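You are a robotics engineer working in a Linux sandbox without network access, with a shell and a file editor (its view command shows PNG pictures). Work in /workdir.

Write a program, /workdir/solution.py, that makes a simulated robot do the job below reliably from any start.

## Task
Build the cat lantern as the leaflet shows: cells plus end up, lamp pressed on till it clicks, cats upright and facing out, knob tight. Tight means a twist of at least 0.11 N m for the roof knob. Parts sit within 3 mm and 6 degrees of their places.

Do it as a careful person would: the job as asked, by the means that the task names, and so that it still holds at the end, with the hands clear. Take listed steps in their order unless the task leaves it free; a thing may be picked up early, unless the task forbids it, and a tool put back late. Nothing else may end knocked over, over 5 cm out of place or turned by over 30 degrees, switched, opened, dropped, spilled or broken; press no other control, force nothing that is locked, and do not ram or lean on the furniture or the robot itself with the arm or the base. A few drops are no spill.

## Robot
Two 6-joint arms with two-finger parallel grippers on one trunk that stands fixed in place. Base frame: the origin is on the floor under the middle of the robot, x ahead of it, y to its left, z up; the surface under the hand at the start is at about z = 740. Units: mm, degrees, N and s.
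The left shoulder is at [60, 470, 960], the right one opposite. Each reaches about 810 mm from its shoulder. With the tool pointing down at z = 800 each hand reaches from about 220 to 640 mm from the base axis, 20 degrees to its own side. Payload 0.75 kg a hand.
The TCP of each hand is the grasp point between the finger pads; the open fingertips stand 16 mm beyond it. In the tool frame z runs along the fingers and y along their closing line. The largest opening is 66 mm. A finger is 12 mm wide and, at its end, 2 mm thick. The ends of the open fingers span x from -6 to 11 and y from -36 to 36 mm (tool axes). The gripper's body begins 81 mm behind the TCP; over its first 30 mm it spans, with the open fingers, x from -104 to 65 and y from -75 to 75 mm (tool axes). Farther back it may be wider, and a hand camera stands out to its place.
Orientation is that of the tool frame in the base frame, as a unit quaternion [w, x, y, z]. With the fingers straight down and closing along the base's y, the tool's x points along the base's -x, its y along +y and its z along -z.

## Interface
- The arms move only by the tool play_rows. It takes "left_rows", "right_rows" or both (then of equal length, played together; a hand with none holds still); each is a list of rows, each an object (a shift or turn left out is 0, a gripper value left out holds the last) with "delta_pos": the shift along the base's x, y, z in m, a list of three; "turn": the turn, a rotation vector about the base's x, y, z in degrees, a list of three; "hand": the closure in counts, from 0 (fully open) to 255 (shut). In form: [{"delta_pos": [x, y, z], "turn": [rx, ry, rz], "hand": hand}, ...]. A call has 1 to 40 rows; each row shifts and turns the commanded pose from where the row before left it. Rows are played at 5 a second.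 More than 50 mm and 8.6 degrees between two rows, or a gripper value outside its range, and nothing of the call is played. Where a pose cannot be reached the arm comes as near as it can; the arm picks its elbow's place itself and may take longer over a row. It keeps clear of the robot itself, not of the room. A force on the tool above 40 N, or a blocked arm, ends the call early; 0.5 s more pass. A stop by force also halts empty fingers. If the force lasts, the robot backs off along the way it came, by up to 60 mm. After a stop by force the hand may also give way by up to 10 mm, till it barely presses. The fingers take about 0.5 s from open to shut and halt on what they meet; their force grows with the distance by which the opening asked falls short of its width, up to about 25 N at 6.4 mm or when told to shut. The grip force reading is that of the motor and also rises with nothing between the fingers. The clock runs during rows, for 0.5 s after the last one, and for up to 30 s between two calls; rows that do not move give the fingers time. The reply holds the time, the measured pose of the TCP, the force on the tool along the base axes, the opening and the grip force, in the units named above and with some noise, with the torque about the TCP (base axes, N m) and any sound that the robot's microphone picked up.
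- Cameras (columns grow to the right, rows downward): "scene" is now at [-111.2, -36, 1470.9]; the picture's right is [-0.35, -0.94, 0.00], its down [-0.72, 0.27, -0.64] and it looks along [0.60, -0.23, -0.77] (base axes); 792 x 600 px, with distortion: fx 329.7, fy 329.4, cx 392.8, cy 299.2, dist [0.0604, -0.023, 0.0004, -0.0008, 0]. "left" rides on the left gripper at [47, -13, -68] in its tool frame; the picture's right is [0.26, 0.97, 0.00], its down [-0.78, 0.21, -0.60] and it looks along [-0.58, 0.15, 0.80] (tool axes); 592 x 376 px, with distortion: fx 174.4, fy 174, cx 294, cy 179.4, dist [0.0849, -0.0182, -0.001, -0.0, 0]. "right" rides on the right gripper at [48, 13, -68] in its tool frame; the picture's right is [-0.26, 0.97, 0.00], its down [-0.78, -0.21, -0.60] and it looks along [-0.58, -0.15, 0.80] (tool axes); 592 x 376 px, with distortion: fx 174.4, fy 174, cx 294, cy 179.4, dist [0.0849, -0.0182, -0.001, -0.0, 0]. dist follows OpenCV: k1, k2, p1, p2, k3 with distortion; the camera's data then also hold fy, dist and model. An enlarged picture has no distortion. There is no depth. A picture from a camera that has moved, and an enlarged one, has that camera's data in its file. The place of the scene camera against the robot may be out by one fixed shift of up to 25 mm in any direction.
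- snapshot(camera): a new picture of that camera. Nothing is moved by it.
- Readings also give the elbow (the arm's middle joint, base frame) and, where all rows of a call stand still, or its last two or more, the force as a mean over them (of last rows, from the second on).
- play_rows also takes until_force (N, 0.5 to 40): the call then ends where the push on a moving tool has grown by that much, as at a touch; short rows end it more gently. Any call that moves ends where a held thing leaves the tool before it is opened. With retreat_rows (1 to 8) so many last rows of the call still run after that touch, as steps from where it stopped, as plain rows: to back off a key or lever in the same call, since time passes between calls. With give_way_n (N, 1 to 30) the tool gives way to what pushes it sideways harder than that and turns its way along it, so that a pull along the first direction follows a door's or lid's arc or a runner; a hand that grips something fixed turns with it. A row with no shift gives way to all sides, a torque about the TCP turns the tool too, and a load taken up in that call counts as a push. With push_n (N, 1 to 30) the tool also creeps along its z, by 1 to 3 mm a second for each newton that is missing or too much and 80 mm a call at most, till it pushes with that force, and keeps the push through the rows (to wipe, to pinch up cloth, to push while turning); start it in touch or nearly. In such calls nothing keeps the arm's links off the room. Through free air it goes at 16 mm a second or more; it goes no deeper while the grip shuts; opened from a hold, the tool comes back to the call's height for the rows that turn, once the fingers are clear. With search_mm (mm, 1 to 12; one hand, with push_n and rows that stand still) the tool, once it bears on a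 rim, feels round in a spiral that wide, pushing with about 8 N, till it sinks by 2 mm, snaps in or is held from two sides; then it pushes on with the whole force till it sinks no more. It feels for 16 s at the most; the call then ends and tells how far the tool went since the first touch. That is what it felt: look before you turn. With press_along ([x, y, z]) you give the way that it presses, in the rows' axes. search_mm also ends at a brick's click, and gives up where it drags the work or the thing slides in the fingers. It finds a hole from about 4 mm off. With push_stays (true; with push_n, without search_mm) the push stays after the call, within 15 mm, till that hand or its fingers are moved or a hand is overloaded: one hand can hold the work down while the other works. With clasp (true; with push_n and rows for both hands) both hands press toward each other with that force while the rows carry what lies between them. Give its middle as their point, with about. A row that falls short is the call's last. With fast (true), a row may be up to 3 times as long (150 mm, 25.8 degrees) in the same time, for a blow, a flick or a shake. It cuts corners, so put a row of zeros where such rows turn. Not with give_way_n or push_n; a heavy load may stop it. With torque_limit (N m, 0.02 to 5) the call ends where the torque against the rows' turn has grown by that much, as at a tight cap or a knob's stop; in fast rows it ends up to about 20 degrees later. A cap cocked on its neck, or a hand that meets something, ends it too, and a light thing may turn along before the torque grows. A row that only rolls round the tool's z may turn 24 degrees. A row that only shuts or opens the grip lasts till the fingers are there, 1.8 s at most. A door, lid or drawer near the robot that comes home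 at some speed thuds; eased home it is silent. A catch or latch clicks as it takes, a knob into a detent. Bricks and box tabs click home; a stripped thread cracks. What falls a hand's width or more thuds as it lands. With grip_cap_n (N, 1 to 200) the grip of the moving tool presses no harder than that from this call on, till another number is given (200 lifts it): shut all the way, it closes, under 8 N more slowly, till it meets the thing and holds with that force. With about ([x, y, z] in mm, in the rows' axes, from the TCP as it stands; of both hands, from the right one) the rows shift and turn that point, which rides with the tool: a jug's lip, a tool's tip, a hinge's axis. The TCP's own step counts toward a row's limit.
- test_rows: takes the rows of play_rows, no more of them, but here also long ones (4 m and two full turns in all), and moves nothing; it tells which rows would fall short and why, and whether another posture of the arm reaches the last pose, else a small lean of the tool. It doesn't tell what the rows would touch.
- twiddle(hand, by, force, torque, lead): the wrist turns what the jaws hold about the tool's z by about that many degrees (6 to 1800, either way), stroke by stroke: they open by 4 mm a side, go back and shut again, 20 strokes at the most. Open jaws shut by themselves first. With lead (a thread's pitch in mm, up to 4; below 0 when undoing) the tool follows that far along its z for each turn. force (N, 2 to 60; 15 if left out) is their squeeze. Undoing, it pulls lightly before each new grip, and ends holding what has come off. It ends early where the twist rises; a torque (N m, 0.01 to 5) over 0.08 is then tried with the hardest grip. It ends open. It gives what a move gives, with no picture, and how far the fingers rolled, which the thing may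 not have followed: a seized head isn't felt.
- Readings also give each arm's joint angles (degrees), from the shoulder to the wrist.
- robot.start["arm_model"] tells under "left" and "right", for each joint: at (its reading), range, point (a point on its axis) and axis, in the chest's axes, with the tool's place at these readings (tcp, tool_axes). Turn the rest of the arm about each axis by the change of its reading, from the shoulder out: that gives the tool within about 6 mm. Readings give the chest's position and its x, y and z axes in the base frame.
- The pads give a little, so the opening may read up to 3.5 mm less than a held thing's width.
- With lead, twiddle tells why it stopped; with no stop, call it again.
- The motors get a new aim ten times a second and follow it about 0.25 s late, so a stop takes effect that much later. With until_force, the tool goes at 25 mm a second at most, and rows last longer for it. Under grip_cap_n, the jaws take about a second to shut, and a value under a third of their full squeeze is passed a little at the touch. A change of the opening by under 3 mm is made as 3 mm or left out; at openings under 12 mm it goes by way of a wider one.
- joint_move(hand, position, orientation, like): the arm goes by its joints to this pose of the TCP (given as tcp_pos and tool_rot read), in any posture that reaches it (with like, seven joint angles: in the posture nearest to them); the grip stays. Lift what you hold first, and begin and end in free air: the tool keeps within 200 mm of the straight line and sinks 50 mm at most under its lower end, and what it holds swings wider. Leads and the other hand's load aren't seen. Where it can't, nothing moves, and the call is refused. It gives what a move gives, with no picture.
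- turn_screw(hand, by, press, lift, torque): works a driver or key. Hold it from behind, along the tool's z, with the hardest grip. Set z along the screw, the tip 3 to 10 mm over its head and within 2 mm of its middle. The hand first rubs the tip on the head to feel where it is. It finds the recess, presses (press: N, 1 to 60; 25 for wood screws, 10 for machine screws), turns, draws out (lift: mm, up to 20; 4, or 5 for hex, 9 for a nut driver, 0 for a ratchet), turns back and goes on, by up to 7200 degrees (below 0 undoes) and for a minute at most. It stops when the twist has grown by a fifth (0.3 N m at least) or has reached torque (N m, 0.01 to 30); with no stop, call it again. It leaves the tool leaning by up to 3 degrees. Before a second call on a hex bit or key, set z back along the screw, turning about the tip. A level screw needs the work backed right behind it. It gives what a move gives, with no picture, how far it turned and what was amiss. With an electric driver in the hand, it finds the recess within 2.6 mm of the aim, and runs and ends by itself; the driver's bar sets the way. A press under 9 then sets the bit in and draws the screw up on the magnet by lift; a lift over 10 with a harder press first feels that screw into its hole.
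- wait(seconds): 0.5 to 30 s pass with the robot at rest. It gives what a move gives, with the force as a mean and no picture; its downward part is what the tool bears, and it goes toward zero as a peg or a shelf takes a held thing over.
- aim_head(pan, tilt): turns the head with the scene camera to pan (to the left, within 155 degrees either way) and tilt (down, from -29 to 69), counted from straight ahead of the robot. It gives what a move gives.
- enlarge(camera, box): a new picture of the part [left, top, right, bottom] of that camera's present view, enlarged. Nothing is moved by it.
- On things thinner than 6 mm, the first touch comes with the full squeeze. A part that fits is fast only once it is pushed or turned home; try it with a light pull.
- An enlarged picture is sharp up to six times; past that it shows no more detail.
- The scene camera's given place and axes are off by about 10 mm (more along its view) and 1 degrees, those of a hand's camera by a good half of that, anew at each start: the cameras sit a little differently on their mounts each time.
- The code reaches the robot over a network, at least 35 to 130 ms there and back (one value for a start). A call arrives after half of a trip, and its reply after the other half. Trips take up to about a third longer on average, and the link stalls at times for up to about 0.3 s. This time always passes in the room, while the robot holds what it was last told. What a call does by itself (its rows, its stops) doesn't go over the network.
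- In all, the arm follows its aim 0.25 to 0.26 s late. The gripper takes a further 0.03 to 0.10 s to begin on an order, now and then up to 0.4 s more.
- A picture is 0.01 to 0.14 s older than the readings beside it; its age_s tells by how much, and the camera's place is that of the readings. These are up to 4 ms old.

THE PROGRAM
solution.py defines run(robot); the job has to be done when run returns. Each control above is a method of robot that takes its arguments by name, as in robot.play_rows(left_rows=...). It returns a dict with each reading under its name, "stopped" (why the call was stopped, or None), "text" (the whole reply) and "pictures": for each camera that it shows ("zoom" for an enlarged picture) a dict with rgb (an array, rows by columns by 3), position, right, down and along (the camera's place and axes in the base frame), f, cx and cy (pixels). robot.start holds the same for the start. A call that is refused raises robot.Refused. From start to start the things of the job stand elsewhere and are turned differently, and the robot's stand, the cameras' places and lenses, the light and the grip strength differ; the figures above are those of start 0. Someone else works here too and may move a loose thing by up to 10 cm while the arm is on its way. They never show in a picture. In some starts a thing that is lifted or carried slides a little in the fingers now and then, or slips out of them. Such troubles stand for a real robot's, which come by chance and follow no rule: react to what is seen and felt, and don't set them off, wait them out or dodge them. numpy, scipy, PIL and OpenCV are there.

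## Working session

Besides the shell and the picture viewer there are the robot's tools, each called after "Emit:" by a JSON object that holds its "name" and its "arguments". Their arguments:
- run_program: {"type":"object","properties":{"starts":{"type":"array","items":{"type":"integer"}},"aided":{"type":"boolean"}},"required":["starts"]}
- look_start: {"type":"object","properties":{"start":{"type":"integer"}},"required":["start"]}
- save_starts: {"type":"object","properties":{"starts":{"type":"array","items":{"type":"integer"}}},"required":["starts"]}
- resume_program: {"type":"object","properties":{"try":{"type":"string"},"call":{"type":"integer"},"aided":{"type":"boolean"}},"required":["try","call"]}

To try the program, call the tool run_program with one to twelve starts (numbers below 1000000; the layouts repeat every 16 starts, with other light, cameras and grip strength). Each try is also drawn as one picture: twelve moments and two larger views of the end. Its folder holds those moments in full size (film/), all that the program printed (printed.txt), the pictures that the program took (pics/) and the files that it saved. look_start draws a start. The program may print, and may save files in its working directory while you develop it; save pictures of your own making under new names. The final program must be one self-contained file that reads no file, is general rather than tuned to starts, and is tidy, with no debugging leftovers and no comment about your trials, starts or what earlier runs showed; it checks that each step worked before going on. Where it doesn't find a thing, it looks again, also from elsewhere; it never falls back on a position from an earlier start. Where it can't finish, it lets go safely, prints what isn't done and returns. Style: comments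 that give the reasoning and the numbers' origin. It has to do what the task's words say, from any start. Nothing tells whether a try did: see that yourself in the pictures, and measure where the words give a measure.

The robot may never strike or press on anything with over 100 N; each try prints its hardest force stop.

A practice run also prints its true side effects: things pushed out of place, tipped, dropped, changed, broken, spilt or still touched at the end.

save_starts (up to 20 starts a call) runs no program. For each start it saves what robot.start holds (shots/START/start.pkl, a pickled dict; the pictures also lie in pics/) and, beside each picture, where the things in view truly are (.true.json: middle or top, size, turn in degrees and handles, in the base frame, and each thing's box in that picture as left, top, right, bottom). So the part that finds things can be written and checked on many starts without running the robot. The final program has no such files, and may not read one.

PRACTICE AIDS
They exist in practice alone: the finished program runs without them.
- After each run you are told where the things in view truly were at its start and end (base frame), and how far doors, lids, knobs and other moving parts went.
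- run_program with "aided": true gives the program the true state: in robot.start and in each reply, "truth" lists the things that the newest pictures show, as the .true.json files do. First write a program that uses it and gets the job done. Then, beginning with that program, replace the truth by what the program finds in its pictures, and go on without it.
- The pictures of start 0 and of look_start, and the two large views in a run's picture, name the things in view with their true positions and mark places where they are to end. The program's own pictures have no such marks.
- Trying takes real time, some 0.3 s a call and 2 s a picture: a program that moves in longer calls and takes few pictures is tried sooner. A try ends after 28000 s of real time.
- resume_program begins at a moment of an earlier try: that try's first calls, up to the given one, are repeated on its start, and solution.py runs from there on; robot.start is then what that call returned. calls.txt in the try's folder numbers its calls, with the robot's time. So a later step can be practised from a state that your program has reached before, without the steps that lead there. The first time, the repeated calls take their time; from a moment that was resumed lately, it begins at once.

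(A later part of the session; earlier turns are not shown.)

```bash
cd /workdir && cat src/30_vision.py src/35_plan_view.py
```

```text
# ---------------------------------------------------------------- seeing
# Poses are measured by laying the edges of the shapes over those of a picture.

class Frame:
    """An uncertain pose in a parent frame (the board, if none), and the shape that stands there."""

    def __init__(self, T, cov=None, parent=None, shape=None):
        self.T, self.cov, self.parent, self.shape = T, cov, parent, shape

    def place(self):
        return self.T if self.parent is None else self.parent.place() @ self.T

    def rides_on(self, other):
        return self is other or self.parent is not None and self.parent.rides_on(other)

    def attach(self, parent):
        self.T = self.place() if parent is None else inv(parent.place()) @ self.place()
        self.parent = parent


class View:
    """An enlarged picture (these have no distortion) and the frame of its camera."""

    def __init__(self, picture, camera):
        self.camera, self.covers, self.light = camera, [], np.zeros(3)
        self.f, self.centre = picture['f'], np.array([picture['cx'], picture['cy']])
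        self.rgb = np.asarray(picture['rgb'], np.float32)
        self.size = np.array(self.rgb.shape[1::-1])
        self.smooth = cv2.GaussianBlur(self.rgb, (0, 0), 0.9)
        self.gx = cv2.Sobel(self.smooth, cv2.CV_32F, 1, 0, scale=1 / 8)
        self.gy = cv2.Sobel(self.smooth, cv2.CV_32F, 0, 1, scale=1 / 8)
        # Most pixels lie on no edge, so the median slope is the camera's grain.
        self.faint = max(2.0, 2.5 * np.median(np.hypot(self.gx[::3, ::3], self.gy[::3, ::3])))
        self.found = self.distances = None

    def freeze(self, covers):
        """Makes the view fit to keep: notes where its camera and the robot's own parts now are."""
        self.camera = Frame(self.camera.place()) if self.camera.parent else self.camera
        self.covers = [Frame(thing.place(), shape=thing.shape) for thing in covers]
        return self

    def pixels(self, points):
        """Where points given in the camera's axes show."""
        return points[..., :2] / np.maximum(points[..., 2:], 1e-6) * self.f + self.centre

    def project(self, points):
        return self.pixels(carry(inv(self.camera.place()), points))

    def rays(self, pixels):
        flat = (np.asarray(pixels, float) - self.centre) / self.f
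        return np.concatenate([flat, np.ones_like(flat[..., :1])], -1)

    def on_level(self, pixels, z):
        """The points at height z that these pixels show."""
        T = self.camera.place()
        way = self.rays(pixels) @ T[:3, :3].T
        return T[:3, 3] + way * ((z - T[2, 3]) / way[..., 2:])

    def inside(self, pixels, border=4):
        return ((pixels > border) & (pixels < self.size - 1 - border)).all(-1)

    def read(self, image, pixels):
        grid = np.asarray(pixels, np.float32).reshape(len(pixels), -1, 2)
        values = cv2.remap(image, grid, None, cv2.INTER_LINEAR, borderMode=cv2.BORDER_REPLICATE)
        return values.reshape(*np.shape(pixels)[:-1], -1)

    def edge_distances(self):
        """For each of 8 directions, every pixel's distance to the nearest edge that faces that way."""
        if self.distances is None:
            best = np.argmax(self.gx ** 2 + self.gy ** 2, 2)[..., None]
            gx, gy = (np.take_along_axis(g, best, 2)[..., 0] for g in (self.gx, self.gy))
            self.found = cv2.Canny((gx * 16).astype(np.int16), (gy * 16).astype(np.int16),
                                   16 * self.faint, 16 * 1.8 * self.faint, L2gradient=True) > 0
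            way = np.arctan2(gy, gx) * (8 / np.pi)
            self.distances = np.array([cv2.distanceTransform(
                (~self.found | (np.abs(wrapped(way - k, 8)) > 0.9)).astype(np.uint8), cv2.DIST_L2, 3)
                for k in range(8)])
        return self.distances

    def surfaces(self, things):
        """The triangles that face the camera within its view, in its axes, and whose they are."""
        back = inv(self.camera.place())
        low, high = self.rays([[0, 0], self.size])[:, :2]
        found, owners = [np.zeros((0, 3, 3))], [np.zeros((0, 2), int)]
        for k, thing in enumerate(things):
            t = carry(back @ thing.place(), thing.shape.triangles)
            out = (t[..., :2] < low * t[..., 2:]).all(1) | (t[..., :2] > high * t[..., 2:]).all(1)
            keep = np.flatnonzero(~out.any(1))
            keep = keep[(np.cross(t[keep, 0], t[keep, 1]) * t[keep, 2]).sum(1) < 0]
            found.append(t[keep])
            owners.append(np.c_[np.full(len(keep), k), keep])
        return np.concatenate(found), np.concatenate(owners)

    def covered(self, things):
        """A picture that is 1 where these things show."""
        mask = np.zeros(self.size[::-1], np.uint8)
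        for corners in self.surfaces(things)[0]:
            kept = []
            for a, b in zip(corners, np.roll(corners, -1, axis=0)):
                kept += [a] if a[2] > 5 else []
                kept += [a + (b - a) * (5 - a[2]) / (b[2] - a[2])] if (a[2] > 5) != (b[2] > 5) else []
            if kept:
                cv2.fillConvexPoly(mask, np.round(self.pixels(np.array(kept))).astype(np.int32), 1)
        return mask

    def cast(self, triangles, pixels):
        """The depth of the nearest of these triangles at each pixel, and its index (-1 for none)."""
        rays = self.rays(pixels).astype(np.float32)
        sides = np.cross(triangles, np.roll(triangles, -1, axis=1))
        volume = (sides[:, 0] * triangles[:, 2]).sum(1)
        walls = unit(sides).astype(np.float32)
        depth, index = np.full(len(rays), np.inf), np.full(len(rays), -1)
        for start in range(0, len(rays), 1000):
            i, j = np.nonzero(np.logical_and.reduce([rays[start:start + 1000] @ walls[:, k].T <= 0
                                                     for k in range(3)]))
            i += start
            far = volume[j] / np.minimum((rays[i] * sides[j].sum(1)).sum(1), -1e-9)
            order = np.argsort(-far)
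            depth[i[order]], index[i[order]] = far[order], j[order]
        return depth, index


class Outline:
    """Points along those edges of some things that a view should show."""

    def __init__(self, view, things, others, most=700, whole=False):
        self.view, self.things = view, things
        back = inv(view.camera.place())
        ends, owner = [], []
        for k, thing in enumerate(things):
            T, shape = back @ thing.place(), thing.shape
            e = carry(T, shape.edges)
            facing = ((shape.normals @ T[:3, :3].T) * unit(e[:, :1])).sum(2) < 0
            shows = (facing[:, 0] != facing[:, 1]) | (shape.sharp & facing.any(1))
            ends.append(e[shows & (e[..., 2].max(1) > 20)])
            owner.append(np.full(len(ends[-1]), k))
        ends, owner = np.concatenate(ends), np.concatenate(owner)
        # Cut edges short 20 mm before the camera, then space points evenly in the picture.
        for a, b in ((0, 1), (1, 0)):
            near = ends[:, a, 2] < 20
            part = (20 - ends[near, a, 2:]) / (ends[near, b, 2:] - ends[near, a, 2:])
            ends[near, a] += part * (ends[near, b] - ends[near, a])
        px = view.pixels(ends)
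        length = norm(px[:, 1] - px[:, 0], axis=1)
        length[(px < 0).all(1).any(1) | (px > view.size).all(1).any(1)] = 0
        total = np.cumsum(length)
        along = np.arange(2, total[-1] if len(total) else 0, 4.0)
        edge = np.searchsorted(total, along)
        part = (1 - (total[edge] - along) / length[edge])[:, None]
        pixels = px[edge, 0] * (1 - part) + px[edge, 1] * part
        keep = np.flatnonzero(view.inside(pixels, 6))
        keep = keep[::1 + len(keep) // (2 * most)]
        edge, part, pixels = edge[keep], part[keep], pixels[keep]
        depth = 1 / ((1 - part[:, 0]) / ends[edge, 0, 2] + part[:, 0] / ends[edge, 1, 2])
        solid = things if whole else things + [t for t in others if t not in things] + view.covers
        front = view.cast(view.surfaces(solid)[0], pixels)[0]
        keep = np.flatnonzero(front > depth - 0.3)
        edge = edge[keep]
        self.pixels, self.owner = pixels[keep], owner[edge]
        self.points = view.rays(self.pixels) * depth[keep, None]
        self.normal = unit(px[edge, 1] - px[edge, 0]) @ [[0, 1], [-1, 0]]
        # An edge is found to about 0.4 pixel, and the shapes are true to about 0.1 mm.
        self.noise = np.hypot(0.4, 0.1 * view.f / depth[keep])

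    def motion(self, free):
        """How each point moves in the picture with a change of the free frames: points x 2 x 6n."""
        view, p = self.view, self.points
        lens = np.zeros((len(p), 2, 3))
        lens[:, 0, 0] = lens[:, 1, 1] = view.f / p[:, 2]
        lens[:, :, 2] = -view.f * p[:, :2] / p[:, 2:] ** 2
        columns = []
        for frame in free:
            T = inv(view.camera.place()) @ frame.place()
            sign = np.array([int(t.rides_on(frame)) for t in self.things]) - view.camera.rides_on(frame)
            swing = np.cross(T[:3, :3].T, (p - T[:3, 3])[:, None]).transpose(0, 2, 1) * RAD
            columns.append(np.concatenate([lens @ T[:3, :3], lens @ swing], 2) * sign[self.owner, None, None])
        return np.concatenate(columns, 2)

    def candidates(self, reach):
        """The three clearest edges across each point: their offsets in pixels and their weights."""
        view, steps = self.view, np.arange(-reach - 1, reach + 2)
        spots = self.pixels[:, None] + steps[:, None] * self.normal[:, None]
        n, gx, gy = self.normal[:, None, None], view.read(view.gx, spots), view.read(view.gy, spots)
        across = norm(gx * n[..., 0] + gy * n[..., 1], axis=2) / 1.5
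        aslant = norm(gx * n[..., 1] - gy * n[..., 0], axis=2) / 1.5
        a, b, c = across[:, :-2], across[:, 1:-1], across[:, 2:]
        peak = (b > a) & (b >= c) & (b > view.faint) & (aslant[:, 1:-1] < 0.6 * b)
        offset = steps[1:-1] + 0.5 * (a - c) / np.minimum(a - 2 * b + c, -1e-6) * peak
        weight = peak * b / (b + 3 * view.faint)
        best = np.argsort(-weight, 1)[:, :3]
        return np.take_along_axis(offset, best, 1), np.take_along_axis(weight, best, 1)

    def agreement(self):
        """Which points have an edge of the picture right under them."""
        if not len(self.pixels):
            return np.zeros(0, bool)
        offset, weight = self.candidates(4)
        return ((weight > 0) & (np.abs(offset) < 0.8 + 1.5 * self.noise[:, None])).any(1)


def block_diagonal(blocks):
    M = np.zeros((6 * len(blocks),) * 2)
    for k, b in enumerate(blocks):
        M[6 * k:6 * k + 6, 6 * k:6 * k + 6] = b
    return M


def search(outlines, free, cov):
    """The change, within the reach of cov, that brings the outlines nearest to edges of the pictures.

    Many guesses are scored, and the best ones bred, while the tolerated distance shrinks.
    """
    random = np.random.default_rng(0)
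    root = np.linalg.cholesky(cov)
    picks = [slice(None, None, 1 + len(o.pixels) // 220) for o in outlines]
    moves = [o.motion(free)[pick] @ root for o, pick in zip(outlines, picks)]
    flat = np.concatenate(moves).reshape(-1, len(cov))
    power, axes = np.linalg.eigh(flat.T @ flat / len(flat))
    swing = np.sqrt(np.maximum(power, 1e-9))
    tolerance = 1.5
    while np.prod(np.maximum(1, 2.5 * swing / tolerance)) > 3000:
        tolerance *= 1.15
    guesses = random.standard_normal((4000, len(cov))) * 1.25 * (swing > 0.3 * tolerance)
    guesses[0] = 0
    while True:
        score = -0.004 * (guesses ** 2).sum(1)
        for o, pick, move in zip(outlines, picks, moves):
            distances = o.view.edge_distances()
            way = np.round(np.arctan2(o.normal[pick, 1], o.normal[pick, 0]) * 8 / np.pi).astype(int) % 8
            u, v = (np.clip(np.float32(guesses) @ np.float32(move[:, k] @ axes).T + o.pixels[pick, k] + 0.5,
                            0, o.view.size[k] - 1).astype(np.int32) for k in (0, 1))
            near = distances[way, v, u] / tolerance
            score += (1 / (1 + near * near)).sum(1) / (len(flat) / 2)
        best = guesses[np.argsort(-score)[:50]]
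        if tolerance <= 1.5:
            return root @ axes @ best[0]
        jitter = np.minimum(0.7 * tolerance / swing, 0.4)
        guesses = np.r_[best, np.repeat(best, 24, 0) + random.standard_normal((1200, len(cov))) * jitter]
        tolerance = max(1.5, 0.7 * tolerance)


def fit(views, things, free, others, wide=True):
    """Moves the free frames till the things lie on the pictures' edges, within their covariances.

    Returns the share of the outline that agrees, the number of its points and the new covariances.
    """
    first = [frame.T for frame in free]
    cov = block_diagonal([frame.cov for frame in free])
    prior = np.linalg.inv(cov)
    information = prior
    for reach in ((0,) if wide else ()) + (6, 3):
        outlines = [o for o in (Outline(view, things, others) for view in views) if len(o.pixels) > 5]
        if not outlines:
            return 0.0, 0, [frame.cov for frame in free]
        if reach == 0:
            step = search(outlines, free, cov)
        else:
            J = np.concatenate([(o.motion(free) * o.normal[..., None]).sum(1) for o in outlines])
            offset, weight = (np.concatenate(c) for c in zip(*(o.candidates(reach) for o in outlines)))
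            noise = np.concatenate([o.noise for o in outlines])[:, None]
            gone = np.concatenate([change_of(T, frame.T) for T, frame in zip(first, free)])
            step = np.zeros(len(cov))
            for slack in np.geomspace(reach / 2.5, reach / 8, 7):
                miss = offset - (J @ step)[:, None]
                like = weight * np.exp(-0.5 * miss ** 2 / (slack ** 2 + noise ** 2))
                # Neighbouring points err alike, so about eight of them count as one.
                share = like / (like.sum(1, keepdims=True) + 0.15) / noise ** 2 / 8
                information = prior + (J * share.sum(1)[:, None]).T @ J
                step = np.linalg.solve(information, J.T @ (share * offset).sum(1) - prior @ gone)
        for k, frame in enumerate(free):
            frame.T = nudged(frame.T, step[6 * k:6 * k + 6])
    agree = ((weight > 0) & (np.abs(offset - (J @ step)[:, None]) < 0.6 + 1.5 * noise)).any(1)
    after = np.linalg.inv(information)
    return agree.mean(), len(agree), [after[k:k + 6, k:k + 6] for k in range(0, len(after), 6)]
# ---------------------------------------------------------------- finding the board from far off

def drawn_flat(eye, things, corner, size, step):
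    """The things as seen from eye, thrown onto the board's plane: rows along y, step mm a pixel."""
    image = np.zeros((size[1], size[0], 3), np.float32)
    triangles = np.concatenate([carry(t.place(), t.shape.triangles) for t in things])
    colours = np.concatenate([t.shape.colours for t in things])
    rays = triangles - eye
    shown = np.flatnonzero(((np.cross(rays[:, 0], rays[:, 1]) * rays[:, 2]).sum(1) < 0)
                           & (rays[..., 2].max(1) < -20))
    spots = (eye - rays * eye[2] / np.minimum(rays[..., 2:], -20))[..., :2]
    spots = np.round((spots - corner) / step * 16).astype(np.int32)
    for k in shown[np.argsort(triangles[shown, :, 2].mean(1))]:
        cv2.fillConvexPoly(image, spots[k], colours[k].tolist(), cv2.LINE_8, 4)
    return image


def contrast(image, valid, blur):
    """How each pixel's colour stands out from its surroundings, whatever the light."""
    weight = valid[..., None].astype(np.float32)
    level = np.log(image + 30) * weight
    around = cv2.GaussianBlur(level, (0, 0), blur) / (cv2.GaussianBlur(weight, (0, 0), blur)[..., None] + 1e-3)
    return np.tanh(2 * (level - around)) * weight


def board_offset(view, things, covers, reach, yaws):
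    """The shift and turn in the board's plane that take a camera to its place, and the match (0 to 1).

    The picture is thrown onto that plane, and a drawing of the things is slid over it.
    """
    step, half = 3, np.array([BOARD_X, BOARD_Y])
    drawing = drawn_flat(view.camera.place()[:3, 3], things, -half, 2 * half // step, step)
    pattern = contrast(drawing, drawing.any(2), 10)
    size = 2 * (half + reach) // step
    grid = np.stack([*np.meshgrid(np.arange(size[0]), np.arange(size[1])), np.zeros(size[::-1])], -1)
    grid = grid * step - [*(half + reach), 0]
    covered = view.covered(covers)
    best = (-1, None)
    for yaw in yaws:
        pixels = view.project(carry(at(yaw=yaw), grid))
        valid = view.inside(pixels) & (view.read(covered, pixels)[..., 0] == 0)
        seen = contrast(view.read(view.smooth, pixels), valid, 10)
        power = cv2.matchTemplate(np.float32(valid), (pattern ** 2).sum(2), cv2.TM_CCORR)
        clutter = cv2.matchTemplate((seen ** 2).sum(2), np.ones_like(pattern[..., 0]), cv2.TM_CCORR)
        score = cv2.matchTemplate(seen, pattern, cv2.TM_CCORR) / np.sqrt(
            np.maximum(power, 0.2 * (pattern ** 2).sum()) * np.maximum(clutter, 1))
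        _, top, _, spot = cv2.minMaxLoc(score)
        if top > best[0]:
            best = (top, inv(at(yaw=yaw) @ at(*(np.array(spot) * step - reach))))
    return best[1], best[0]


def register(view, frame, things, others, reach):
    """Moves a frame that bears a camera, from up to reach mm off, till its picture fits the things."""
    offset, match = board_offset(view, things, others, reach, range(-9, 10, 3))
    frame.T = offset @ frame.T
    # What is left after that is mostly a swing of the camera about the board's middle.
    J = transfer(frame.T)
    frame.cov = J @ spread((3, 3, 8), 2) @ J.T
    for _ in range(2):
        agree, count, (cov,) = fit([view], things, [frame], others)
        frame.cov = 0.1 * frame.cov + cov
    frame.cov = cov
    return agree if match > 0.25 else 0
```

```bash
cd /workdir && cat src/40_arm.py src/45_hand.py src/50_room.py src/52_parts.py
```

```text
# ---------------------------------------------------------------- kinematics
# Lengths as in robot.start["arm_model"].  Joints: waist, shoulder, elbow, forearm roll, wrist
# pitch, wrist roll.  The limits keep some degrees from the joints' ends, from a straight elbow
# (11 degrees) and from a straight wrist, where the robot's own solver might change posture.

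UPPER_ARM, FOREARM, HAND = np.array([59.55, 0, 300]), 300, 199.744
LOWEST = np.array([-120, -60, 20, -160, 10, -168])
HIGHEST = np.array([120, 66, 160, 160, 120, 168])


def about(axis, angle):
    """Rotation matrices about the coordinate axis 0, 1 or 2, for any number of angles."""
    c, s = np.cos(np.asarray(angle) * RAD), np.sin(np.asarray(angle) * RAD)
    R = np.zeros(c.shape + (3, 3))
    i, j = (axis + 1) % 3, (axis + 2) % 3
    R[..., axis, axis], R[..., i, i], R[..., j, j], R[..., i, j], R[..., j, i] = 1, c, c, -s, s
    return R


def chain(q):
    """The tool's pose in the shoulder's frame, and a point and the axis of each joint."""
    R = [about(2, q[0])]
    for axis, angle in zip((1, 1, 2, 1, 2), q[1:]):
        R.append(R[-1] @ about(axis, angle))
    elbow = R[1] @ UPPER_ARM
    wrist = elbow + R[2][:, 2] * FOREARM
    points = np.array([0 * Z, 0 * Z, elbow, wrist, wrist, wrist])
    axes = np.array([r[:, k] for r, k in zip(R, (2, 1, 1, 2, 1, 2))])
    return pose(wrist + R[5][:, 2] * HAND, R[5]), points, axes


def leverage(q, point):
    """How a point on the tool shifts (mm) and turns (degrees) with a degree of each joint: 6 x 6."""
    _, points, axes = chain(q)
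    return np.c_[np.cross(axes, point - points) * RAD, axes].T


def joints_for(T):
    """The joints, elbow up, that give these tool poses; a straight elbow where out of reach."""
    wrist = T[..., :3, 3] - T[..., :3, 2] * HAND
    upper, crank = norm(UPPER_ARM), np.arctan2(UPPER_ARM[0], UPPER_ARM[2])
    bend = np.arccos(np.clip(((wrist ** 2).sum(-1) - upper ** 2 - FOREARM ** 2) / (2 * upper * FOREARM), -1, 1))
    lean = (np.arctan2(norm(wrist[..., :2], axis=-1), wrist[..., 2])
            - np.arctan2(FOREARM * np.sin(bend), upper + FOREARM * np.cos(bend)))
    waist = np.arctan2(wrist[..., 1], wrist[..., 0])
    M = np.swapaxes(about(2, waist / RAD) @ about(1, (lean + bend) / RAD), -1, -2) @ T[..., :3, :3]
    return np.stack([waist, lean - crank, bend + crank, np.arctan2(M[..., 1, 2], M[..., 0, 2]),
                     np.arccos(np.clip(M[..., 2, 2], -1, 1)), np.arctan2(M[..., 2, 1], -M[..., 2, 0])], -1) / RAD


def room_in_joints(q):
    return np.minimum(q - LOWEST, HIGHEST - q).min(-1)


def weight_on_joints(q):
    """The torques (N m) of the arm's own weight, from the masses of a ViperX 300's links."""
    T, points, axes = chain(q)
    elbow, wrist = points[2:4]
    masses = ((1, 0.79, 0.68 * elbow), (2, 0.32, elbow + 0.35 * (wrist - elbow)),
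              (3, 0.41, elbow + 0.84 * (wrist - elbow)), (4, 0.115, wrist + 45 * T[:3, 2]),
              (5, 0.6, wrist + 120 * T[:3, 2] - 12 * T[:3, 0]))
    return sum(kg * 0.00981 * (np.cross(Z, middle - points) * axes).sum(1) * (np.arange(6) <= link)
               for link, kg, middle in masses)
# ---------------------------------------------------------------- an arm

SAG = np.array([0, 0.13, 0.17, 0.8, 0.8, 0.8])       # degrees that a joint gives per N m
PLAY = np.array([0.12, 0.14, 0.1, 0.18, 0.2, 0.17])  # degrees that friction leaves it behind its command,
DRAG = np.array([0, 0.09, 0.08, 0.1, 0.1, 0.1])      # and how many more per N m
WOBBLE = spread(0.6, 0.18)                           # how far any move strays from its aim, by chance
WIDEST = 66.0
# What is unknown of an arm at first: the zeros of its joints, its shoulder's place against the
# board (as far as the scene camera is off) and its camera's place on the hand.
DOUBT = np.array([0.6, 0.6, 0.6, 2.5, 2.5, 2.5, 15, 15, 5, 0.3, 0.3, 1.5, 5, 5, 5, 0.6, 0.6, 0.6])
SCATTER = spread(0.4, 0.15)                          # what a calibrated arm is still off by


def quaternion_pose(position, q):
    return pose(position, Rotation.from_quat(np.roll(q, -1)).as_matrix())


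def camera_pose(picture):
    axes = np.array([picture['right'], picture['down'], picture['along']]).T
    return pose(picture['position'], Rotation.from_matrix(axes).as_matrix())


class Arm:
    """An arm, its calibration against the board, and moves that allow for its soft joints."""

    def __init__(self, robot, side):
        self.robot, self.side = robot, side
        self.sign = 1 if side == 'left' else -1
        self.shoulder = at(60, 470 * self.sign, 960)
        self.stand = self.shoulder
        self.errors, self.doubt, self.sightings = np.zeros(18), np.diag(DOUBT ** 2), []
        self.local = np.eye(4)
        self.cap, self.sounds, self.goal, self.shunned = 200, [], None, []
        self.tool = Frame(np.eye(4))
        self.lens = inv(self.reading(robot.start)) @ camera_pose(robot.start['pictures'][side])
        self.camera = Frame(self.lens, parent=self.tool)
        self.fingers = [Frame(np.eye(4), parent=self.tool, shape=shape) for shape in FINGERS]
        self.forearm = Frame(np.eye(4), shape=LOWER_ARM)
        self.body = [*self.fingers, Frame(np.eye(4), parent=self.tool, shape=PALMS[side]), self.forearm]
        self.read(robot.start)
        # For each joint an offset and factors on its sag and its play; then how far off self.sent may be.
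        self.habits = np.repeat([0.0, 1, 1], 6)
        self.habit_doubt = np.diag(np.repeat([0.04, 0.15, 0.2, 0], 6) ** 2)
        self.lose_track()

    def reading(self, reply):
        return quaternion_pose(reply[self.side + '_tcp_pos'], reply[self.side + '_tool_rot'])

    def read(self, reply):
        """Takes the readings.  Joint angles and tool pose are both rounded, so they are averaged."""
        q = np.delete(reply[self.side + '_joint angles'], 2) * np.array([-self.sign, 1, 1] * 2)
        q[5] *= -self.sign
        T, told = chain(q)[0], inv(self.shoulder) @ self.reading(reply)
        J = leverage(q, T[:3, 3])
        miss = np.r_[told[:3, 3] - T[:3, 3], turn_of(told @ inv(T))]
        self.q = q + np.linalg.solve(J.T @ J + 2 * np.eye(6), J.T @ miss)
        self.width = reply[self.side + '_gripper_width']
        self.twist = -np.dot(reply[self.side + '_torque'], self.reading(reply)[:3, 2])
        self.sounds += [reply['heard']] if reply.get('heard') else []
        #dbg self.force = np.array(reply[self.side + '_ft_force'])
        self.update()

    def update(self):
        self.tool.T = self.tool_at(self.q)
        self.camera.T = nudged(self.lens, self.errors[12:])
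        for finger, way in zip(self.fingers, (1, -1)):
            finger.T = at(y=way * self.width / 2)
        self.forearm.T = self.tool.T @ self.wrist(self.q)

    def wrist(self, q):
        """The forearm's end in the tool's frame."""
        q = q + self.errors[:6]
        return pose(-HAND * Z, about(2, -q[..., 5]) @ about(1, -q[..., 4]))

    def base(self):
        return self.local @ nudged(self.stand, self.errors[6:12])

    def tool_at(self, q):
        """Where the tool truly is, in the board's frame, at these joint readings."""
        return self.base() @ chain(q + self.errors[:6])[0]

    def joints(self, T):
        return joints_for(inv(self.base()) @ T) - self.errors[:6]

    def camera_at(self, q):
        """The camera's pose at these readings, and how it changes with each of the errors."""
        T = chain(q + self.errors[:6])[0] @ nudged(self.lens, self.errors[12:])
        J = np.kron(np.eye(2), T[:3, :3].T) @ leverage(q + self.errors[:6], T[:3, 3])
        return nudged(self.stand, self.errors[6:12]) @ T, np.c_[J, transfer(T), np.eye(6)]

    def tool_doubt(self):
        J = transfer(inv(self.camera.T)) @ self.camera_at(self.q)[1]
        return J @ self.doubt @ J.T + SCATTER

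    def calibrate(self):
        """Adds the tool's pose as just measured, and finds the errors that explain all such poses."""
        J = transfer(self.camera.T)
        self.sightings.append((self.q, self.camera.place(), np.linalg.inv(J @ (self.tool.cov + SCATTER) @ J.T)))
        for _ in range(3):
            information, pull = np.diag(DOUBT ** -2), -self.errors / DOUBT ** 2
            for q, seen, weight in self.sightings:
                T, J = self.camera_at(q)
                miss = change_of(T, seen)
                weight = weight / (1 + miss @ weight @ miss / 12)
                information, pull = information + J.T @ weight @ J, pull + J.T @ weight @ miss
            self.doubt = np.linalg.inv(information)
            self.errors = self.errors + self.doubt @ pull
        self.local = np.eye(4)
        self.update()

    def shift(self, motion):
        """Carries all that is known of the arm's place along with a motion against the board."""
        self.stand, self.local = motion @ self.stand, np.eye(4)
        self.sightings = [(q, motion @ seen, weight) for q, seen, weight in self.sightings]
        self.update()

    def anchor(self, seen):
        """Makes the readings agree, in postures near this one, with the camera's pose as seen."""
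        self.update()
        self.local = nudged(np.eye(4), change_of(np.eye(4), seen @ inv(self.camera.place()) @ self.local))
        self.update()

    def lag(self, q, way, push=0 * Z):
        """The matrix that gives, from the habits, how far each joint stays behind its command.

        way is the sign of each joint's motion, and push the force (N) that the tool is to exert.
        """
        load = weight_on_joints(q) + leverage(q, chain(q)[0][:3, 3])[:3].T @ push / -(1000 * RAD)
        return np.hstack([np.eye(6), np.diag(-SAG * load), np.diag(way * (PLAY + DRAG * np.abs(load)))])

    def lose_track(self):
        """Guesses the commanded pose anew, after the robot has changed it by itself."""
        self.sent = chain(self.q + self.lag(self.q, 0) @ self.habits)[0]
        self.habit_doubt[18:], self.habit_doubt[:, 18:] = 0, 0
        self.habit_doubt[18:, 18:] = spread(8, 0.5)

    def learn(self, command, way):
        """A Kalman filter's step: the joints that were sliding at a move's end show their lag."""
        sliding = np.abs(way) > 0.9
        J = leverage(self.q, chain(self.q)[0][:3, 3])
        back = np.linalg.solve(J.T @ J + 0.01 * np.eye(6), J.T)
        H = np.hstack([self.lag(self.q, way), back])[sliding]
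        miss = (command - self.q)[sliding] - H[:, :18] @ self.habits
        noise = (back @ WOBBLE @ back.T + 0.07 ** 2 * np.eye(6))[np.ix_(sliding, sliding)]
        self.habit_doubt[:6, :6] += 0.01 ** 2 * np.eye(6)
        surprise = miss @ np.linalg.solve(H @ self.habit_doubt @ H.T + noise, miss)
        #dbg if surprise>15: dbg('   surprise',self.side,surprise,miss,sliding*1)
        if surprise > 40:
            self.habit_doubt[18:, 18:] += spread(3, 0.3)
        gain = self.habit_doubt @ H.T @ np.linalg.inv(H @ self.habit_doubt @ H.T + noise)
        step = gain @ miss
        self.habits += step[:18]
        self.sent = pose(self.sent[:3, 3] - step[18:21], turn(-step[21:]) @ self.sent[:3, :3])
        self.habit_doubt -= gain @ H @ self.habit_doubt

    def follow(self, path, free=True, push=0, **stops):
        """Moves through these joint readings, a row for each, and returns the last reply.

        Each joint is commanded ahead by its lag, and by its share of a downward push (N): a
        command that merely lay deeper would shove sideways too, as the joints are not equally
        stiff.  The last row takes push and play back, or the joints would creep on.  Only free
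        moves are learned from.
        """
        path = np.array([self.q, *path])
        last, commands = len(path) - 1, []
        forces = np.minimum(np.arange(last + 1) / min(last, 3), 1)[:, None] * -Z * push
        aims = np.array([q + (self.lag(q, 0, f) - self.lag(q, 0)) @ self.habits for q, f in zip(path, forces)])
        for k in range(1, last + 1):
            way = np.clip((aims[min(k + 1, last)] - aims[max(k - 3, 0)]) / 0.05, -1, 1)
            commands.append(path[k] + self.lag(path[k], way, forces[k]) @ self.habits)
        rest = path[-1] + self.lag(path[-1], 0) @ self.habits
        reply = self.send([chain(q)[0] for q in commands + commands[-1:] * 2 + [rest]], **stops)
        if free and not reply['stopped']:
            self.learn(commands[-1], way * ((self.q - path[max(last - 3, 0)]) * way > 0.05))
        return reply

    def send(self, poses, **stops):
        """Plays rows that take the commanded pose through these poses of the shoulder's frame."""
        rows = []
        for T in poses:
            shift, swing = T[:3, 3] - self.sent[:3, 3], turn_of(T @ inv(self.sent))
            count = int(max(norm(shift) / 49, norm(swing) / 8.5)) + 1
            rows += [{'delta_pos': (shift / count / 1000).tolist(), 'turn': (swing / count).tolist()}] * count
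            self.sent = T
        for start in range(0, len(rows), 40):
            reply = self.robot.play_rows(**{self.side + '_rows': rows[start:start + 40]}, **stops)
            self.read(reply)
            if reply['stopped']:
                self.lose_track()
                break
        return reply

    def swing(self, stops, pace=1):
        """Goes by the joints through these joint readings; at pace 1 nearly as fast as rows may."""
        path, q = [], self.q
        for goal in stops:
            probes = [chain(p)[0] for p in np.linspace(q, goal, 9)]
            steps = np.array([change_of(a, b) for a, b in zip(probes, probes[1:])])
            count = int(8 / pace * max(norm(steps[:, :3], axis=1).max() / 42, norm(steps[:, 3:], axis=1).max() / 8)) + 1
            path += list(np.linspace(q, goal, count + 1)[1:])
            q = goal
        # The last two rows are halved, so that the arm does not swing past its goal.
        before = ([self.q] + path)[-2]
        return self.follow(path[:-1] + [0.4 * before + 0.6 * q, 0.1 * before + 0.9 * q, q])

    def slide(self, T, pace=15, free=True, push=0):
        """Goes straight to a tool pose, by pace mm a row."""
        change = change_of(self.tool.T, T)
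        count = int(max(norm(change[:3]) / pace, norm(change[3:]) / 4)) + 1
        shares = [*np.arange(1, count) / count, *[1 - 0.25 / count] * int(norm(change[:3]) > 6), 1]
        return self.follow([self.joints(nudged(self.tool.T, change * share)) for share in shares], free, push)

    def grip(self, width, most=200):
        """Sets the opening; 0 shuts the fingers, with their full force or with so many newtons at most."""
        counts = int(np.clip(round(255 * (1 - width / WIDEST)), 0, 255))
        cap, self.cap = {'grip_cap_n': most} if most != self.cap else {}, most
        self.read(self.robot.play_rows(**{self.side + '_rows': [{'hand': counts}]}, **cap))
# ---------------------------------------------------------------- keeping clear

def sprinkled(shape, gap):
    """Points all over a shape, about gap mm apart."""
    points = []
    for a, b, c in shape.triangles:
        steps = np.linspace(0, 1, int(2 * max(norm(b - a), norm(c - a), norm(c - b)) / gap) + 2)
        u, v = (w[np.add.outer(steps, steps) < 1.001, None] for w in np.meshgrid(steps, steps))
        points.append(a + u * (b - a) + v * (c - a))
    points = np.concatenate([shape.triangles.reshape(-1, 3), *points])
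    return points[np.unique(np.floor(points / gap), axis=0, return_index=True)[1]]


TIP_POINTS = sprinkled(FINGERS[0], 3)
TIP_POINTS = TIP_POINTS[TIP_POINTS[:, 2] > -16]
ROOT_POINTS = sprinkled(FINGERS[0], 8)
ROOT_POINTS = ROOT_POINTS[ROOT_POINTS[:, 2] < -14]
PALM_POINTS = {side: sprinkled(shape, 12) for side, shape in PALMS.items()}
FOREARM_POINTS = sprinkled(LOWER_ARM, 22)


def hand_points(side, width):
    """Points on the fingers' ends, on their roots and on the rest of the hand."""
    pairs = [np.r_[p + Y * width / 2, p * [1, -1, 1] - Y * width / 2] for p in (TIP_POINTS, ROOT_POINTS)]
    return [*pairs, PALM_POINTS[side]]


class Room:
    """The height of what stands on the table, on a millimetre grid in the board's frame."""

    CORNER, SIZE = np.array([-480, -760]), (900, 1520)

    def __init__(self, things):
        heights = np.full(self.SIZE[::-1], TABLE_Z, np.float32)
        triangles = np.concatenate([carry(t.place(), t.shape.triangles) for t in things])
        triangles = triangles[np.cross(triangles[:, 1] - triangles[:, 0], triangles[:, 2] - triangles[:, 0])[:, 2] > 1e-6]
        spots = np.round((triangles[..., :2] - self.CORNER) * 16).astype(np.int32)
        tops = triangles[..., 2].max(1)
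        for k in np.argsort(tops):
            cv2.fillConvexPoly(heights, spots[k], float(tops[k]), cv2.LINE_8, 4)
        self.grown = {0: heights}

    def height(self, points, margin=0):
        """The greatest height within margin mm of each point."""
        if margin not in self.grown:
            less = max(m for m in self.grown if m < margin)
            disc = cv2.getStructuringElement(cv2.MORPH_ELLIPSE, (2 * (margin - less) + 1,) * 2)
            self.grown[margin] = cv2.dilate(self.grown[less], disc)
        u, v = (np.clip((points[..., k] - self.CORNER[k] + 0.5).astype(np.int32), 0, self.SIZE[k] - 1) for k in (0, 1))
        return self.grown[margin][v, u]

    def clear(self, poses, points, margin):
        """For each pose, whether these points of its frame stay margin mm beside everything, or half that over it."""
        poses = poses.astype(np.float32)
        placed = np.float32(points) @ poses[:, :3, :3].transpose(0, 2, 1) + poses[:, None, :3, 3]
        return (placed[..., 2] > self.height(placed, margin) + margin / 2).all(1)

    def takes_hand(self, poses, side, width, margins):
        """For each tool pose, whether the fingers' ends, their roots and the palm keep their margins."""
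        good = np.ones(len(poses), bool)
        for points, margin in zip(hand_points(side, width), margins):
            good[good] = self.clear(poses[good], points, margin)
        return good
# ---------------------------------------------------------------- the kinds of parts

ALL_ROUND = [*range(-165, 181, 15), -7, 7]
FROM_ABOVE = [*range(-30, 31, 15), -7, 7]


def pinches(point, width, tilts, yaws=(0,), cost=0):
    """Grips at a point of a part: the tool's pose in the part's frame, the width and a cost.

    The fingers close along the part's y, turned by a yaw; at tilt 0 they come from above.
    """
    turns = np.array([about(2, yaw) @ about(1, 180 - tilt) for yaw in yaws for tilt in tilts])
    return [(G, width, cost) for G in pose(point - turns @ PINCH, turns)]


class Kind:
    """A shape, how often it repeats in a turn about its z, and the ways to lie and to be held.

    From the height entry over its seat it may first touch the lantern; below caught it is surely
    guided, by parts of the kind bearer or else by the base.  Let go, it stays proud mm over its
    seat; it may be let go at any of the heights in drops over that.
    """

    def __init__(self, name, shape, folds, rests, grips, entry, caught, bearer=None, proud=0, drops=(0,)):
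        self.name, self.shape, self.folds = name, shape, folds
        self.entry, self.caught, self.bearer, self.proud, self.drops = entry, caught, bearer, proud, drops
        self.points = sprinkled(shape, 3)
        self.turns = pose(R=about(2, np.arange(folds) * 360 / folds))
        self.rests = [about(2, yaw) @ about(1, tilt) for tilt, yaws in rests for yaw in yaws]
        self.stands = rests[0][0] == 0
        self.grips, self.widths, self.costs = (np.array(column) for column in zip(*grips))


class Part(Frame):
    """A part; it is astray once it has left the place where it was laid out, till it has a seat."""

    def __init__(self, kind, T):
        super().__init__(T, shape=kind.shape)
        self.kind, self.points = kind, kind.points
        self.seat, self.width, self.astray = None, None, False

    def middle(self):
        return carry(self.place(), self.shape.middle)


CELLS = Kind('cell', CELL, 24, [(0, [0]), (90, range(0, 360, 15))],
             [g for z in (41, 25, 10) for g in pinches(Z * z, 14, ALL_ROUND)]
             + pinches(Z * 45, 14, range(-15, 16, 5), cost=1), 18, 14.2)
LAMPS = Kind('lamp', LAMP, 24, [(0, [0]), (148, range(0, 360, 30))],
             [g for tilt in FROM_ABOVE for g in pinches(Z * (15 + abs(tilt) / 16), 20, [tilt])]
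             + pinches(Z * 6.3, 45.5, ALL_ROUND, cost=2), 8.1, 4.4, proud=2.2)
DIFFUSERS = Kind('diffuser', DIFFUSER, 24, [(0, [0]), (180, [0]), (90, range(0, 360, 20))],
                 pinches(Z * 9, 27, ALL_ROUND), 11.3, 6.5, LAMPS)
POSTS = Kind('post', POST, 3, [(90, range(0, 360, 10))],
             [g for z in (74, 50, 26) for g in pinches(Z * z, 17, ALL_ROUND, range(0, 120, 15))], 12, 7.9)
PANELS = Kind('panel', PANEL, 1, [(90, range(0, 360, 10)), (-90, range(0, 360, 10))],
              [g for y, z in ((0, 61), (-12, 62), (12, 62), (-14, 44), (14, 44), (-14, 26), (14, 26))
               for g in pinches(Y * y + Z * z, 3, ALL_ROUND + [-52, -37, -22, 22, 37, 52], (90, -90), abs(y) / 30)],
              79.1, 69, POSTS, drops=(0, 8, 16))
FRAMES = Kind('top frame', FRAME, 6, [(0, range(0, 60, 5))],
              pinches(X * CORNER * np.cos(30 * RAD) + Z * 5.5, 10, FROM_ABOVE, (90, -90)), 7, 2.5, POSTS)
ROOFS = Kind('roof', ROOF, 6, [(0, range(0, 60, 5))], pinches(Z * 41.5, 27.7, FROM_ABOVE, [30]), 6.5, 2.8, FRAMES)
KNOBS = Kind('knob', KNOB, 24, [(0, [0]), (180, [0]), (90, range(0, 360, 20)), (68, range(0, 360, 20))],
             pinches(Z * 17.5, 26.8, ALL_ROUND), 9, 8.4, ROOFS, proud=7.2)

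# The leaflet's steps: the parts' poses in the finished lantern.  A panel's cat is on its -x face.
STEPS = [(CELLS, [at(yaw=120 * k) @ at(CUP, 0, 8.5) for k in range(3)]),
         (LAMPS, [at(z=58.5)]),
         (DIFFUSERS, [at(z=67.4)]),
         (POSTS, [at(yaw=30 + 60 * k) @ at(CORNER, 0, 8.6) for k in range(6)]),
         (PANELS, [at(yaw=60 * k) @ at(CORNER * np.cos(30 * RAD), 0, 20.4, 180) for k in range(6)]),
         (FRAMES, [at(z=92.5)]),
         (ROOFS, [at(z=93.7)]),
         (KNOBS, [at(z=140.7)])]


def kit_in_holders():
    """The parts that come in holders of their own.  The panels lean back in their racks' play."""
    return [Part(FRAMES, at(*FRAME_REST)), *(Part(POSTS, at(*p, 1, -90)) for p in POST_HOLDERS),
            *(Part(PANELS, pose((*p, 0.3), turn(Y * 2.3))) for p in PANEL_RACKS)]
```

```bash
cd /workdir && cat src/55_finding.py; cat dev/harness.py build.py lg.sh
```

```text
# ---------------------------------------------------------------- finding loose parts
# Edges that no known thing explains mark the spots.  There each way that a part can lie is
# tried against the edges, and the best guesses are fitted and checked for their colours.

SEARCHED = (-250, 185, -480, 540)     # the table's near part, from its edge to the leaflet: x, x, y, y
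# How far light and shade move a colour: its brightness, red against green and green against
# blue, as logarithms.  The cells' glossy blue mirrors the wood, and the diffuser glows.
SHADING = {BLUE: (0.5, 0.3, 0.33), WHITE: (0.3, 0.08, 0.12), AMBER: (0.35, 0.2, 0.25), GOLD: (0.4, 0.12, 0.2),
           BROWN: (0.25, 0.1, 0.14), YELLOW: (0.3, 0.1, 0.2), CREAM: (0.3, 0.08, 0.13), BLACK: (0.5, 0.15, 0.2),
           ORANGE: (0.3, 0.15, 0.2)}


def doubt_at(part, shift, angle):
    """A part's covariance from deviations along and about the board's axes, at the part's middle."""
    J = transfer(inv(pose(part.middle())) @ part.place())
    return J @ spread(shift, angle) @ J.T


def sightings(views, part, most=3):
    """The views that show a part largest."""
    sizes = [v.f / carry(inv(v.camera.place()), part.middle())[2] * v.inside(v.project(part.middle()), -10) for v in views]
    return [views[k] for k in np.argsort(sizes)[::-1][:most] if sizes[k] > 0]


def hues(rgb):
    level = np.log(np.asarray(rgb, float) + 12)
    return np.stack([level.mean(-1), level[..., 0] - level[..., 1], level[..., 1] - level[..., 2]], -1)


def shown(view, spots, thing, others):
    """Which of these pixels show the thing, and the colours that it has there."""
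    triangles, owners = view.surfaces([thing] + [t for t in others if t is not thing] + view.covers)
    owners = np.r_[owners, [[-1, 0]]][view.cast(triangles, spots)[1]]
    mine = owners[:, 0] == 0
    return spots[mine], thing.shape.colours[owners[mine, 1]]


def note_light(view, board, others):
    """Notes the colour of a view's light, which the board's wood shows."""
    spots = np.stack(np.meshgrid(np.arange(8, view.size[0], 16), np.arange(8, view.size[1], 16)), -1).reshape(-1, 2)
    spots, colours = shown(view, spots, board, others)
    spots = spots[(colours == WOOD).all(1)]
    if len(spots) >= 20:
        view.light = hues(np.percentile(view.read(view.smooth, spots), 60, axis=0)) - hues(WOOD)
    return view


def colour_match(views, part, others):
    """How well the pictures have the part's colours where it should show: 0 to 1."""
    misses = {}
    for view in views:
        corners = view.project(carry(part.place(), part.points[::5]))
        spots = np.stack(np.meshgrid(*np.linspace(corners.min(0), corners.max(0), 22).T), -1).reshape(-1, 2)
        spots, colours = shown(view, spots[view.inside(spots)], part, others)
        for colour, leeway in SHADING.items():
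            mine = spots[(colours == colour).all(1)]
            if len(mine) > 5:
                miss = (np.median(hues(view.read(view.smooth, mine)), 0) - view.light - hues(colour)) / leeway
                misses.setdefault(colour, []).append(miss @ miss)
    return np.exp(-np.mean([np.median(m) for m in misses.values()]) / 12) if misses else 0


def stray_spots(view, known):
    """Pixels round which a view has many edges that the known things do not explain."""
    view.edge_distances()
    explained = cv2.dilate(view.covered(view.covers), np.ones((9, 9), np.uint8))
    for spot in np.round(Outline(view, known, [], most=20000).pixels).astype(int):
        cv2.circle(explained, tuple(spot.tolist()), 4, 1, -1)
    v, u = np.nonzero(view.found & (explained == 0))
    slope = norm(np.hypot(view.gx[v, u], view.gy[v, u]), axis=1)
    ground = view.on_level(np.c_[u, v], 10)
    mm = carry(inv(view.camera.place()), ground)[:, 2] / view.f
    x0, x1, y0, y1 = SEARCHED
    length = np.histogram2d(ground[:, 0], ground[:, 1], [np.arange(x0, x1, 3), np.arange(y0, y1, 3)],
                            weights=np.clip(mm, 0, 1.5) * slope / (slope + 8 * view.faint))[0]
    length = cv2.GaussianBlur(length.astype(np.float32), (0, 0), 2.7) * 46
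    spots = []
    while length.max() > 4 and len(spots) < 60:
        i, j = np.unravel_index(length.argmax(), length.shape)
        spots.append(view.project([x0 + 3 * i + 1.5, y0 + 3 * j + 1.5, 10]))
        cv2.circle(length, (int(j), int(i)), 6, 0, -1)
    return spots


def coloured(view, spot, kind):
    """Whether one of a kind's colours shows within 15 mm of a pixel."""
    grid = np.stack(np.meshgrid(*[np.arange(-15, 16, 2)] * 2, 0), -1).reshape(-1, 3)
    seen = hues(view.read(view.smooth, view.project(view.on_level(spot, 10) + grid))) - view.light
    return any((norm((seen - hues(colour)) / leeway, axis=1) < 1.7).mean() > 0.03
               for colour, leeway in SHADING.items() if (kind.shape.colours == colour).all(1).any())


def guesses(kind, view, spot):
    """The ways that a part of this kind can lie under a pixel: level, or leaning on the board's edge."""
    near = 6 + 0.8 * kind.shape.radius
    for R in kind.rests:
        turned = (kind.points - kind.shape.middle) @ R.T
        for level, lean in ((0, 0), (TABLE_Z, 0), (TABLE_Z, 16), (TABLE_Z, 34)):
            middle = view.on_level(spot, level - turned[:, 2].min())
            beyond = np.abs(middle[:2]) - [BOARD_X, BOARD_Y]
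            if lean:
                sides = np.flatnonzero((np.abs(beyond) < near) & (beyond.max() < near) & (R[2, 2] > 0.9))
                tilts = [turn(np.cross(Z, np.eye(3)[k] * np.sign(middle[k])) * lean) for k in sides]
            else:
                tilts = [np.eye(3)] if (beyond.max() > -5 if level else beyond.max() < near) else []
            for tilt in tilts:
                middle = view.on_level(spot, level - (turned @ tilt[2]).min())
                part = Part(kind, pose(middle, tilt @ R) @ pose(-kind.shape.middle))
                rocking = 6 if lean else 0.7 if abs(R[2, 2]) > 0.99 else 3
                part.cov = doubt_at(part, (2, 2, 2 if lean else 0.3), (rocking, rocking, 6))
                yield part


def slid_to_edges(part, view):
    """Slides a guess over the table to where its outline fits best; returns how much that stands out."""
    outline = Outline(view, [part], [], most=45, whole=True)
    if len(outline.pixels) < 12:
        return 0
    middle = part.middle()
    scale = view.f / carry(inv(view.camera.place()), middle)[2]
    step = max(1, round(1.1 * scale))
    reach = int(min(0.7 * part.shape.radius + 4, 26) * scale / step)
    offsets = np.arange(-reach, reach + 1) * step
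    way = np.round(np.arctan2(outline.normal[:, 1], outline.normal[:, 0]) * 8 / np.pi).astype(int) % 8
    u, v = (np.clip(outline.pixels[:, k, None].astype(int) + offsets, 0, view.size[k] - 1) for k in (0, 1))
    near = view.edge_distances()[way[:, None, None], v[:, :, None], u[:, None]] / max(1.3, 1.1 * scale)
    score = (1 / (1 + near * near)).mean(0)
    i, j = np.unravel_index(score.argmax(), score.shape)
    part.T = shifted(part.T, view.on_level(view.project(middle) + offsets[[j, i]], middle[2]) - middle)
    return score.max() - score.mean()


def rests(part, room, slack):
    """Whether a part could lie there, give or take slack mm: inside nothing, and borne under its middle."""
    points = carry(part.place(), part.points)
    if (points[:, 2] < room.height(points) - slack).mean() > 0.1:
        return False
    borne = points[points[:, 2] < room.height(points, 2) + slack, :2] - part.middle()[:2]
    return len(borne) > 0 and max(borne.min(0).max(), -borne.max(0).min()) < 3 + slack


def overlap(part, other):
    gaps = cKDTree(carry(other.place(), other.points)).query(carry(part.place(), part.points))[0]
    return (gaps < 3).mean() > 0.1


def rating(part, views, known):
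    """Fits a guess to some views, and tells how well they bear it out: 0 to 1."""
    agree, count, _ = fit(views, [part], [part], known)
    #dbg part.note=(agree,count,colour_match(views, part, known))
    # Few edge points may agree by chance, so they count for less.
    return agree * count / (count + 40) * colour_match(views, part, known)


def identify(wanted, searched, views, known, least, hints=()):
    """Finds parts of the wanted kinds in the searched views or at the hints; the other views help to check them."""
    room = Room(known)
    spots = [(view, spot) for view in searched for spot in stray_spots(view, known)]
    rated = []
    for hint in hints:
        part = Part(hint.kind, hint.T)
        part.cov = doubt_at(part, 1.5, 2)
        rated.append((rating(part, sightings(views, part), known), part))
    for kind in dict.fromkeys(wanted):
        slid = [(slid_to_edges(part, view), part, view) for view, spot in spots if coloured(view, spot, kind)
                for part in guesses(kind, view, spot)]
        tried = []
        for _, part, view in sorted(slid, key=lambda guess: -guess[0])[:300]:
            first = np.r_[part.middle(), 15 * part.T[:3, 2]]
            if any(norm(first - other) < 3 for other in tried) or not rests(part, room, 6):
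                continue
            if colour_match([view], part, known) < 0.4:
                continue
            tried.append(first)
            seen = rating(part, [view] + sightings([v for v in views if v is not view], part, 2), known)
            # Most parts stand upright.
            rated.append((seen * rests(part, room, 2.5) * (1 if part.T[2, 2] > 0.7 else 0.95), part))
            if len(tried) >= 8 + 4 * wanted.count(kind):
                break
    found, wanted = [], list(wanted)
    for seen, part in sorted(rated, key=lambda guess: -guess[0]):
        #dbg part.rating=seen; ALL.append(part)
        if seen > least and part.kind in wanted and not any(overlap(part, other) for other in found):
            found.append(part)
            wanted.remove(part.kind)
    return found

# ---- dev harness (not part of the final program)
import pickle, time, builtins, traceback, sys
np.set_printoptions(precision=2,suppress=True,linewidth=200)
ALL=[]; _OUT=[]; _LOG=[]; _STATE={'t':0,'n':0,'pic':0}
def dbg(*a):
    _OUT.append('%6.1f #%d '%(_STATE['t'],_STATE['n'])+' '.join(('%.2f'%x if isinstance(x,(float,np.floating)) else str(x)) for x in a))
    with open('out.txt','a') as f: f.write(_OUT[-1]+'\n')
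def overlay(v,things,others=(),title=''):
    im=v.rgb.astype('u1').copy()
    if things:
        o=Outline(v,list(things),list(others),most=1500); ok=o.agreement()
        for q,a in zip(o.pixels,ok): cv2.circle(im,tuple(np.round(q*8).astype(int)),5,(0,255,0) if a else (255,0,255),-1,cv2.LINE_AA,3)
    cv2.putText(im,title,(3,14),0,.5,(0,255,255),1)
    return im
def keep(v,things,others=(),title=''):
    _STATE['pic']+=1
    cv2.imwrite('o%04d_%d.jpg'%(_STATE['n'],_STATE['pic']),overlay(v,things,others,'#%d %s'%(_STATE['n'],title))[...,::-1],[1,88])
class Spy:
    def __init__(s,r):
        s._r=r; s.start=r.start; s.Refused=r.Refused; s.state=None
        if r.start.get('t',0)>0:
            s.state=STATES[min(STATES,key=lambda t:abs(t-r.start['t']))]; s.start=fat(s.state['start'])
        _LOG.append(('start',{},s.start))
    def __getattr__(s,n):
        f=getattr(s._r,n)
        def g(**k):
            r=f(**k); _STATE['n']+=1; _STATE['t']=r.get('t',_STATE['t'])
            c={a:b for a,b in r.items() if a!='pictures'}
            c['pictures']={a:{x:y for x,y in p.items() if x!='rgb'} for a,p in r.get('pictures',{}).items()}
            _LOG.append((n,k,c))
            extra=[x for x in r['text'].split('\n') if x.split(':')[0] not in r and 'joints allow' not in x and x.strip()]
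            if n not in('enlarge','snapshot') and(r.get('stopped') or extra): dbg('   reply',n,r.get('stopped'),extra)
            return r
        return g
_SAVED={}
def mark(b): _SAVED[_STATE['n']]=dump_state(b); pickle.dump(_SAVED,open('states.pkl','wb'))
_survey=Builder.survey
def survey(self):
    if self.bench.robot.state: load_state(self.bench,self.bench.robot.state)
    else: _survey(self)
Builder.survey=survey
_run=run
def run(robot):
    t=time.time(); c=time.process_time()
    try: _run(Spy(robot))
    except Exception: dbg(traceback.format_exc())
    finally:
        pickle.dump(_LOG,open('log.pkl','wb'))
        dbg('END real %.0f cpu %.0f'%(time.time()-t,time.process_time()-c))
        builtins.print(_OUT[-1][:100]+"".join(x[-300:] for x in _OUT if "Traceback" in x))
import glob,sys,re,pickle,base64,zlib
# build.py                             -> final solution.py
# build.py dev [file.py] [RUN:CALL]... -> with the logging harness, an experiment, and states for resume_program
src='\n\n'.join(open(f).read() for f in sorted(glob.glob('/workdir/src/*.py')))
if len(sys.argv)>1:
    src=re.sub(r'(?m)^(\s*)#dbg ',r'\1',src)
    src+=open('/workdir/dev/state.py').read()+'\nSKIP=[]\n'; S={}
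    for f in sys.argv[2:]:
        if ':' not in f: src+='\n'+open(f).read(); continue
        run,call=f.split(':'); d='/workdir/runs/'+run
        r=[x[2] for x in pickle.load(open(d+'/log.pkl','rb'))[:int(call)+1] if 't' in x[2]][-1]
        S[round(r['t'],1)]=pickle.load(open(d+'/states.pkl','rb'))[int(call)]
    src+='\nSTATES=pickle.loads(zlib.decompress(base64.b64decode(%r)))\n'%base64.b64encode(zlib.compress(pickle.dumps(S)))
    src+=open('/workdir/dev/harness.py').read()
else:
    src=re.sub(r'(?m)^\s*#dbg .*\n','',src)
compile(src,'solution.py','exec')
open('/workdir/solution.py','w').write(src); print(len(src.split('\n')),'lines')
#!/bin/bash
# lg.sh RUN [from to] : compact log
grep -v -E "  tool |travel|reached|  cal |surprise|  board " runs/$1*/out.txt | awk -v a=${2:-0} -v b=${3:-99999} '{n=substr($2,2)+0; if(n>=a&&n<=b)print}' | sed -E 's/ +/ /g; s/\[ /[/g' | cut -c1-170
```

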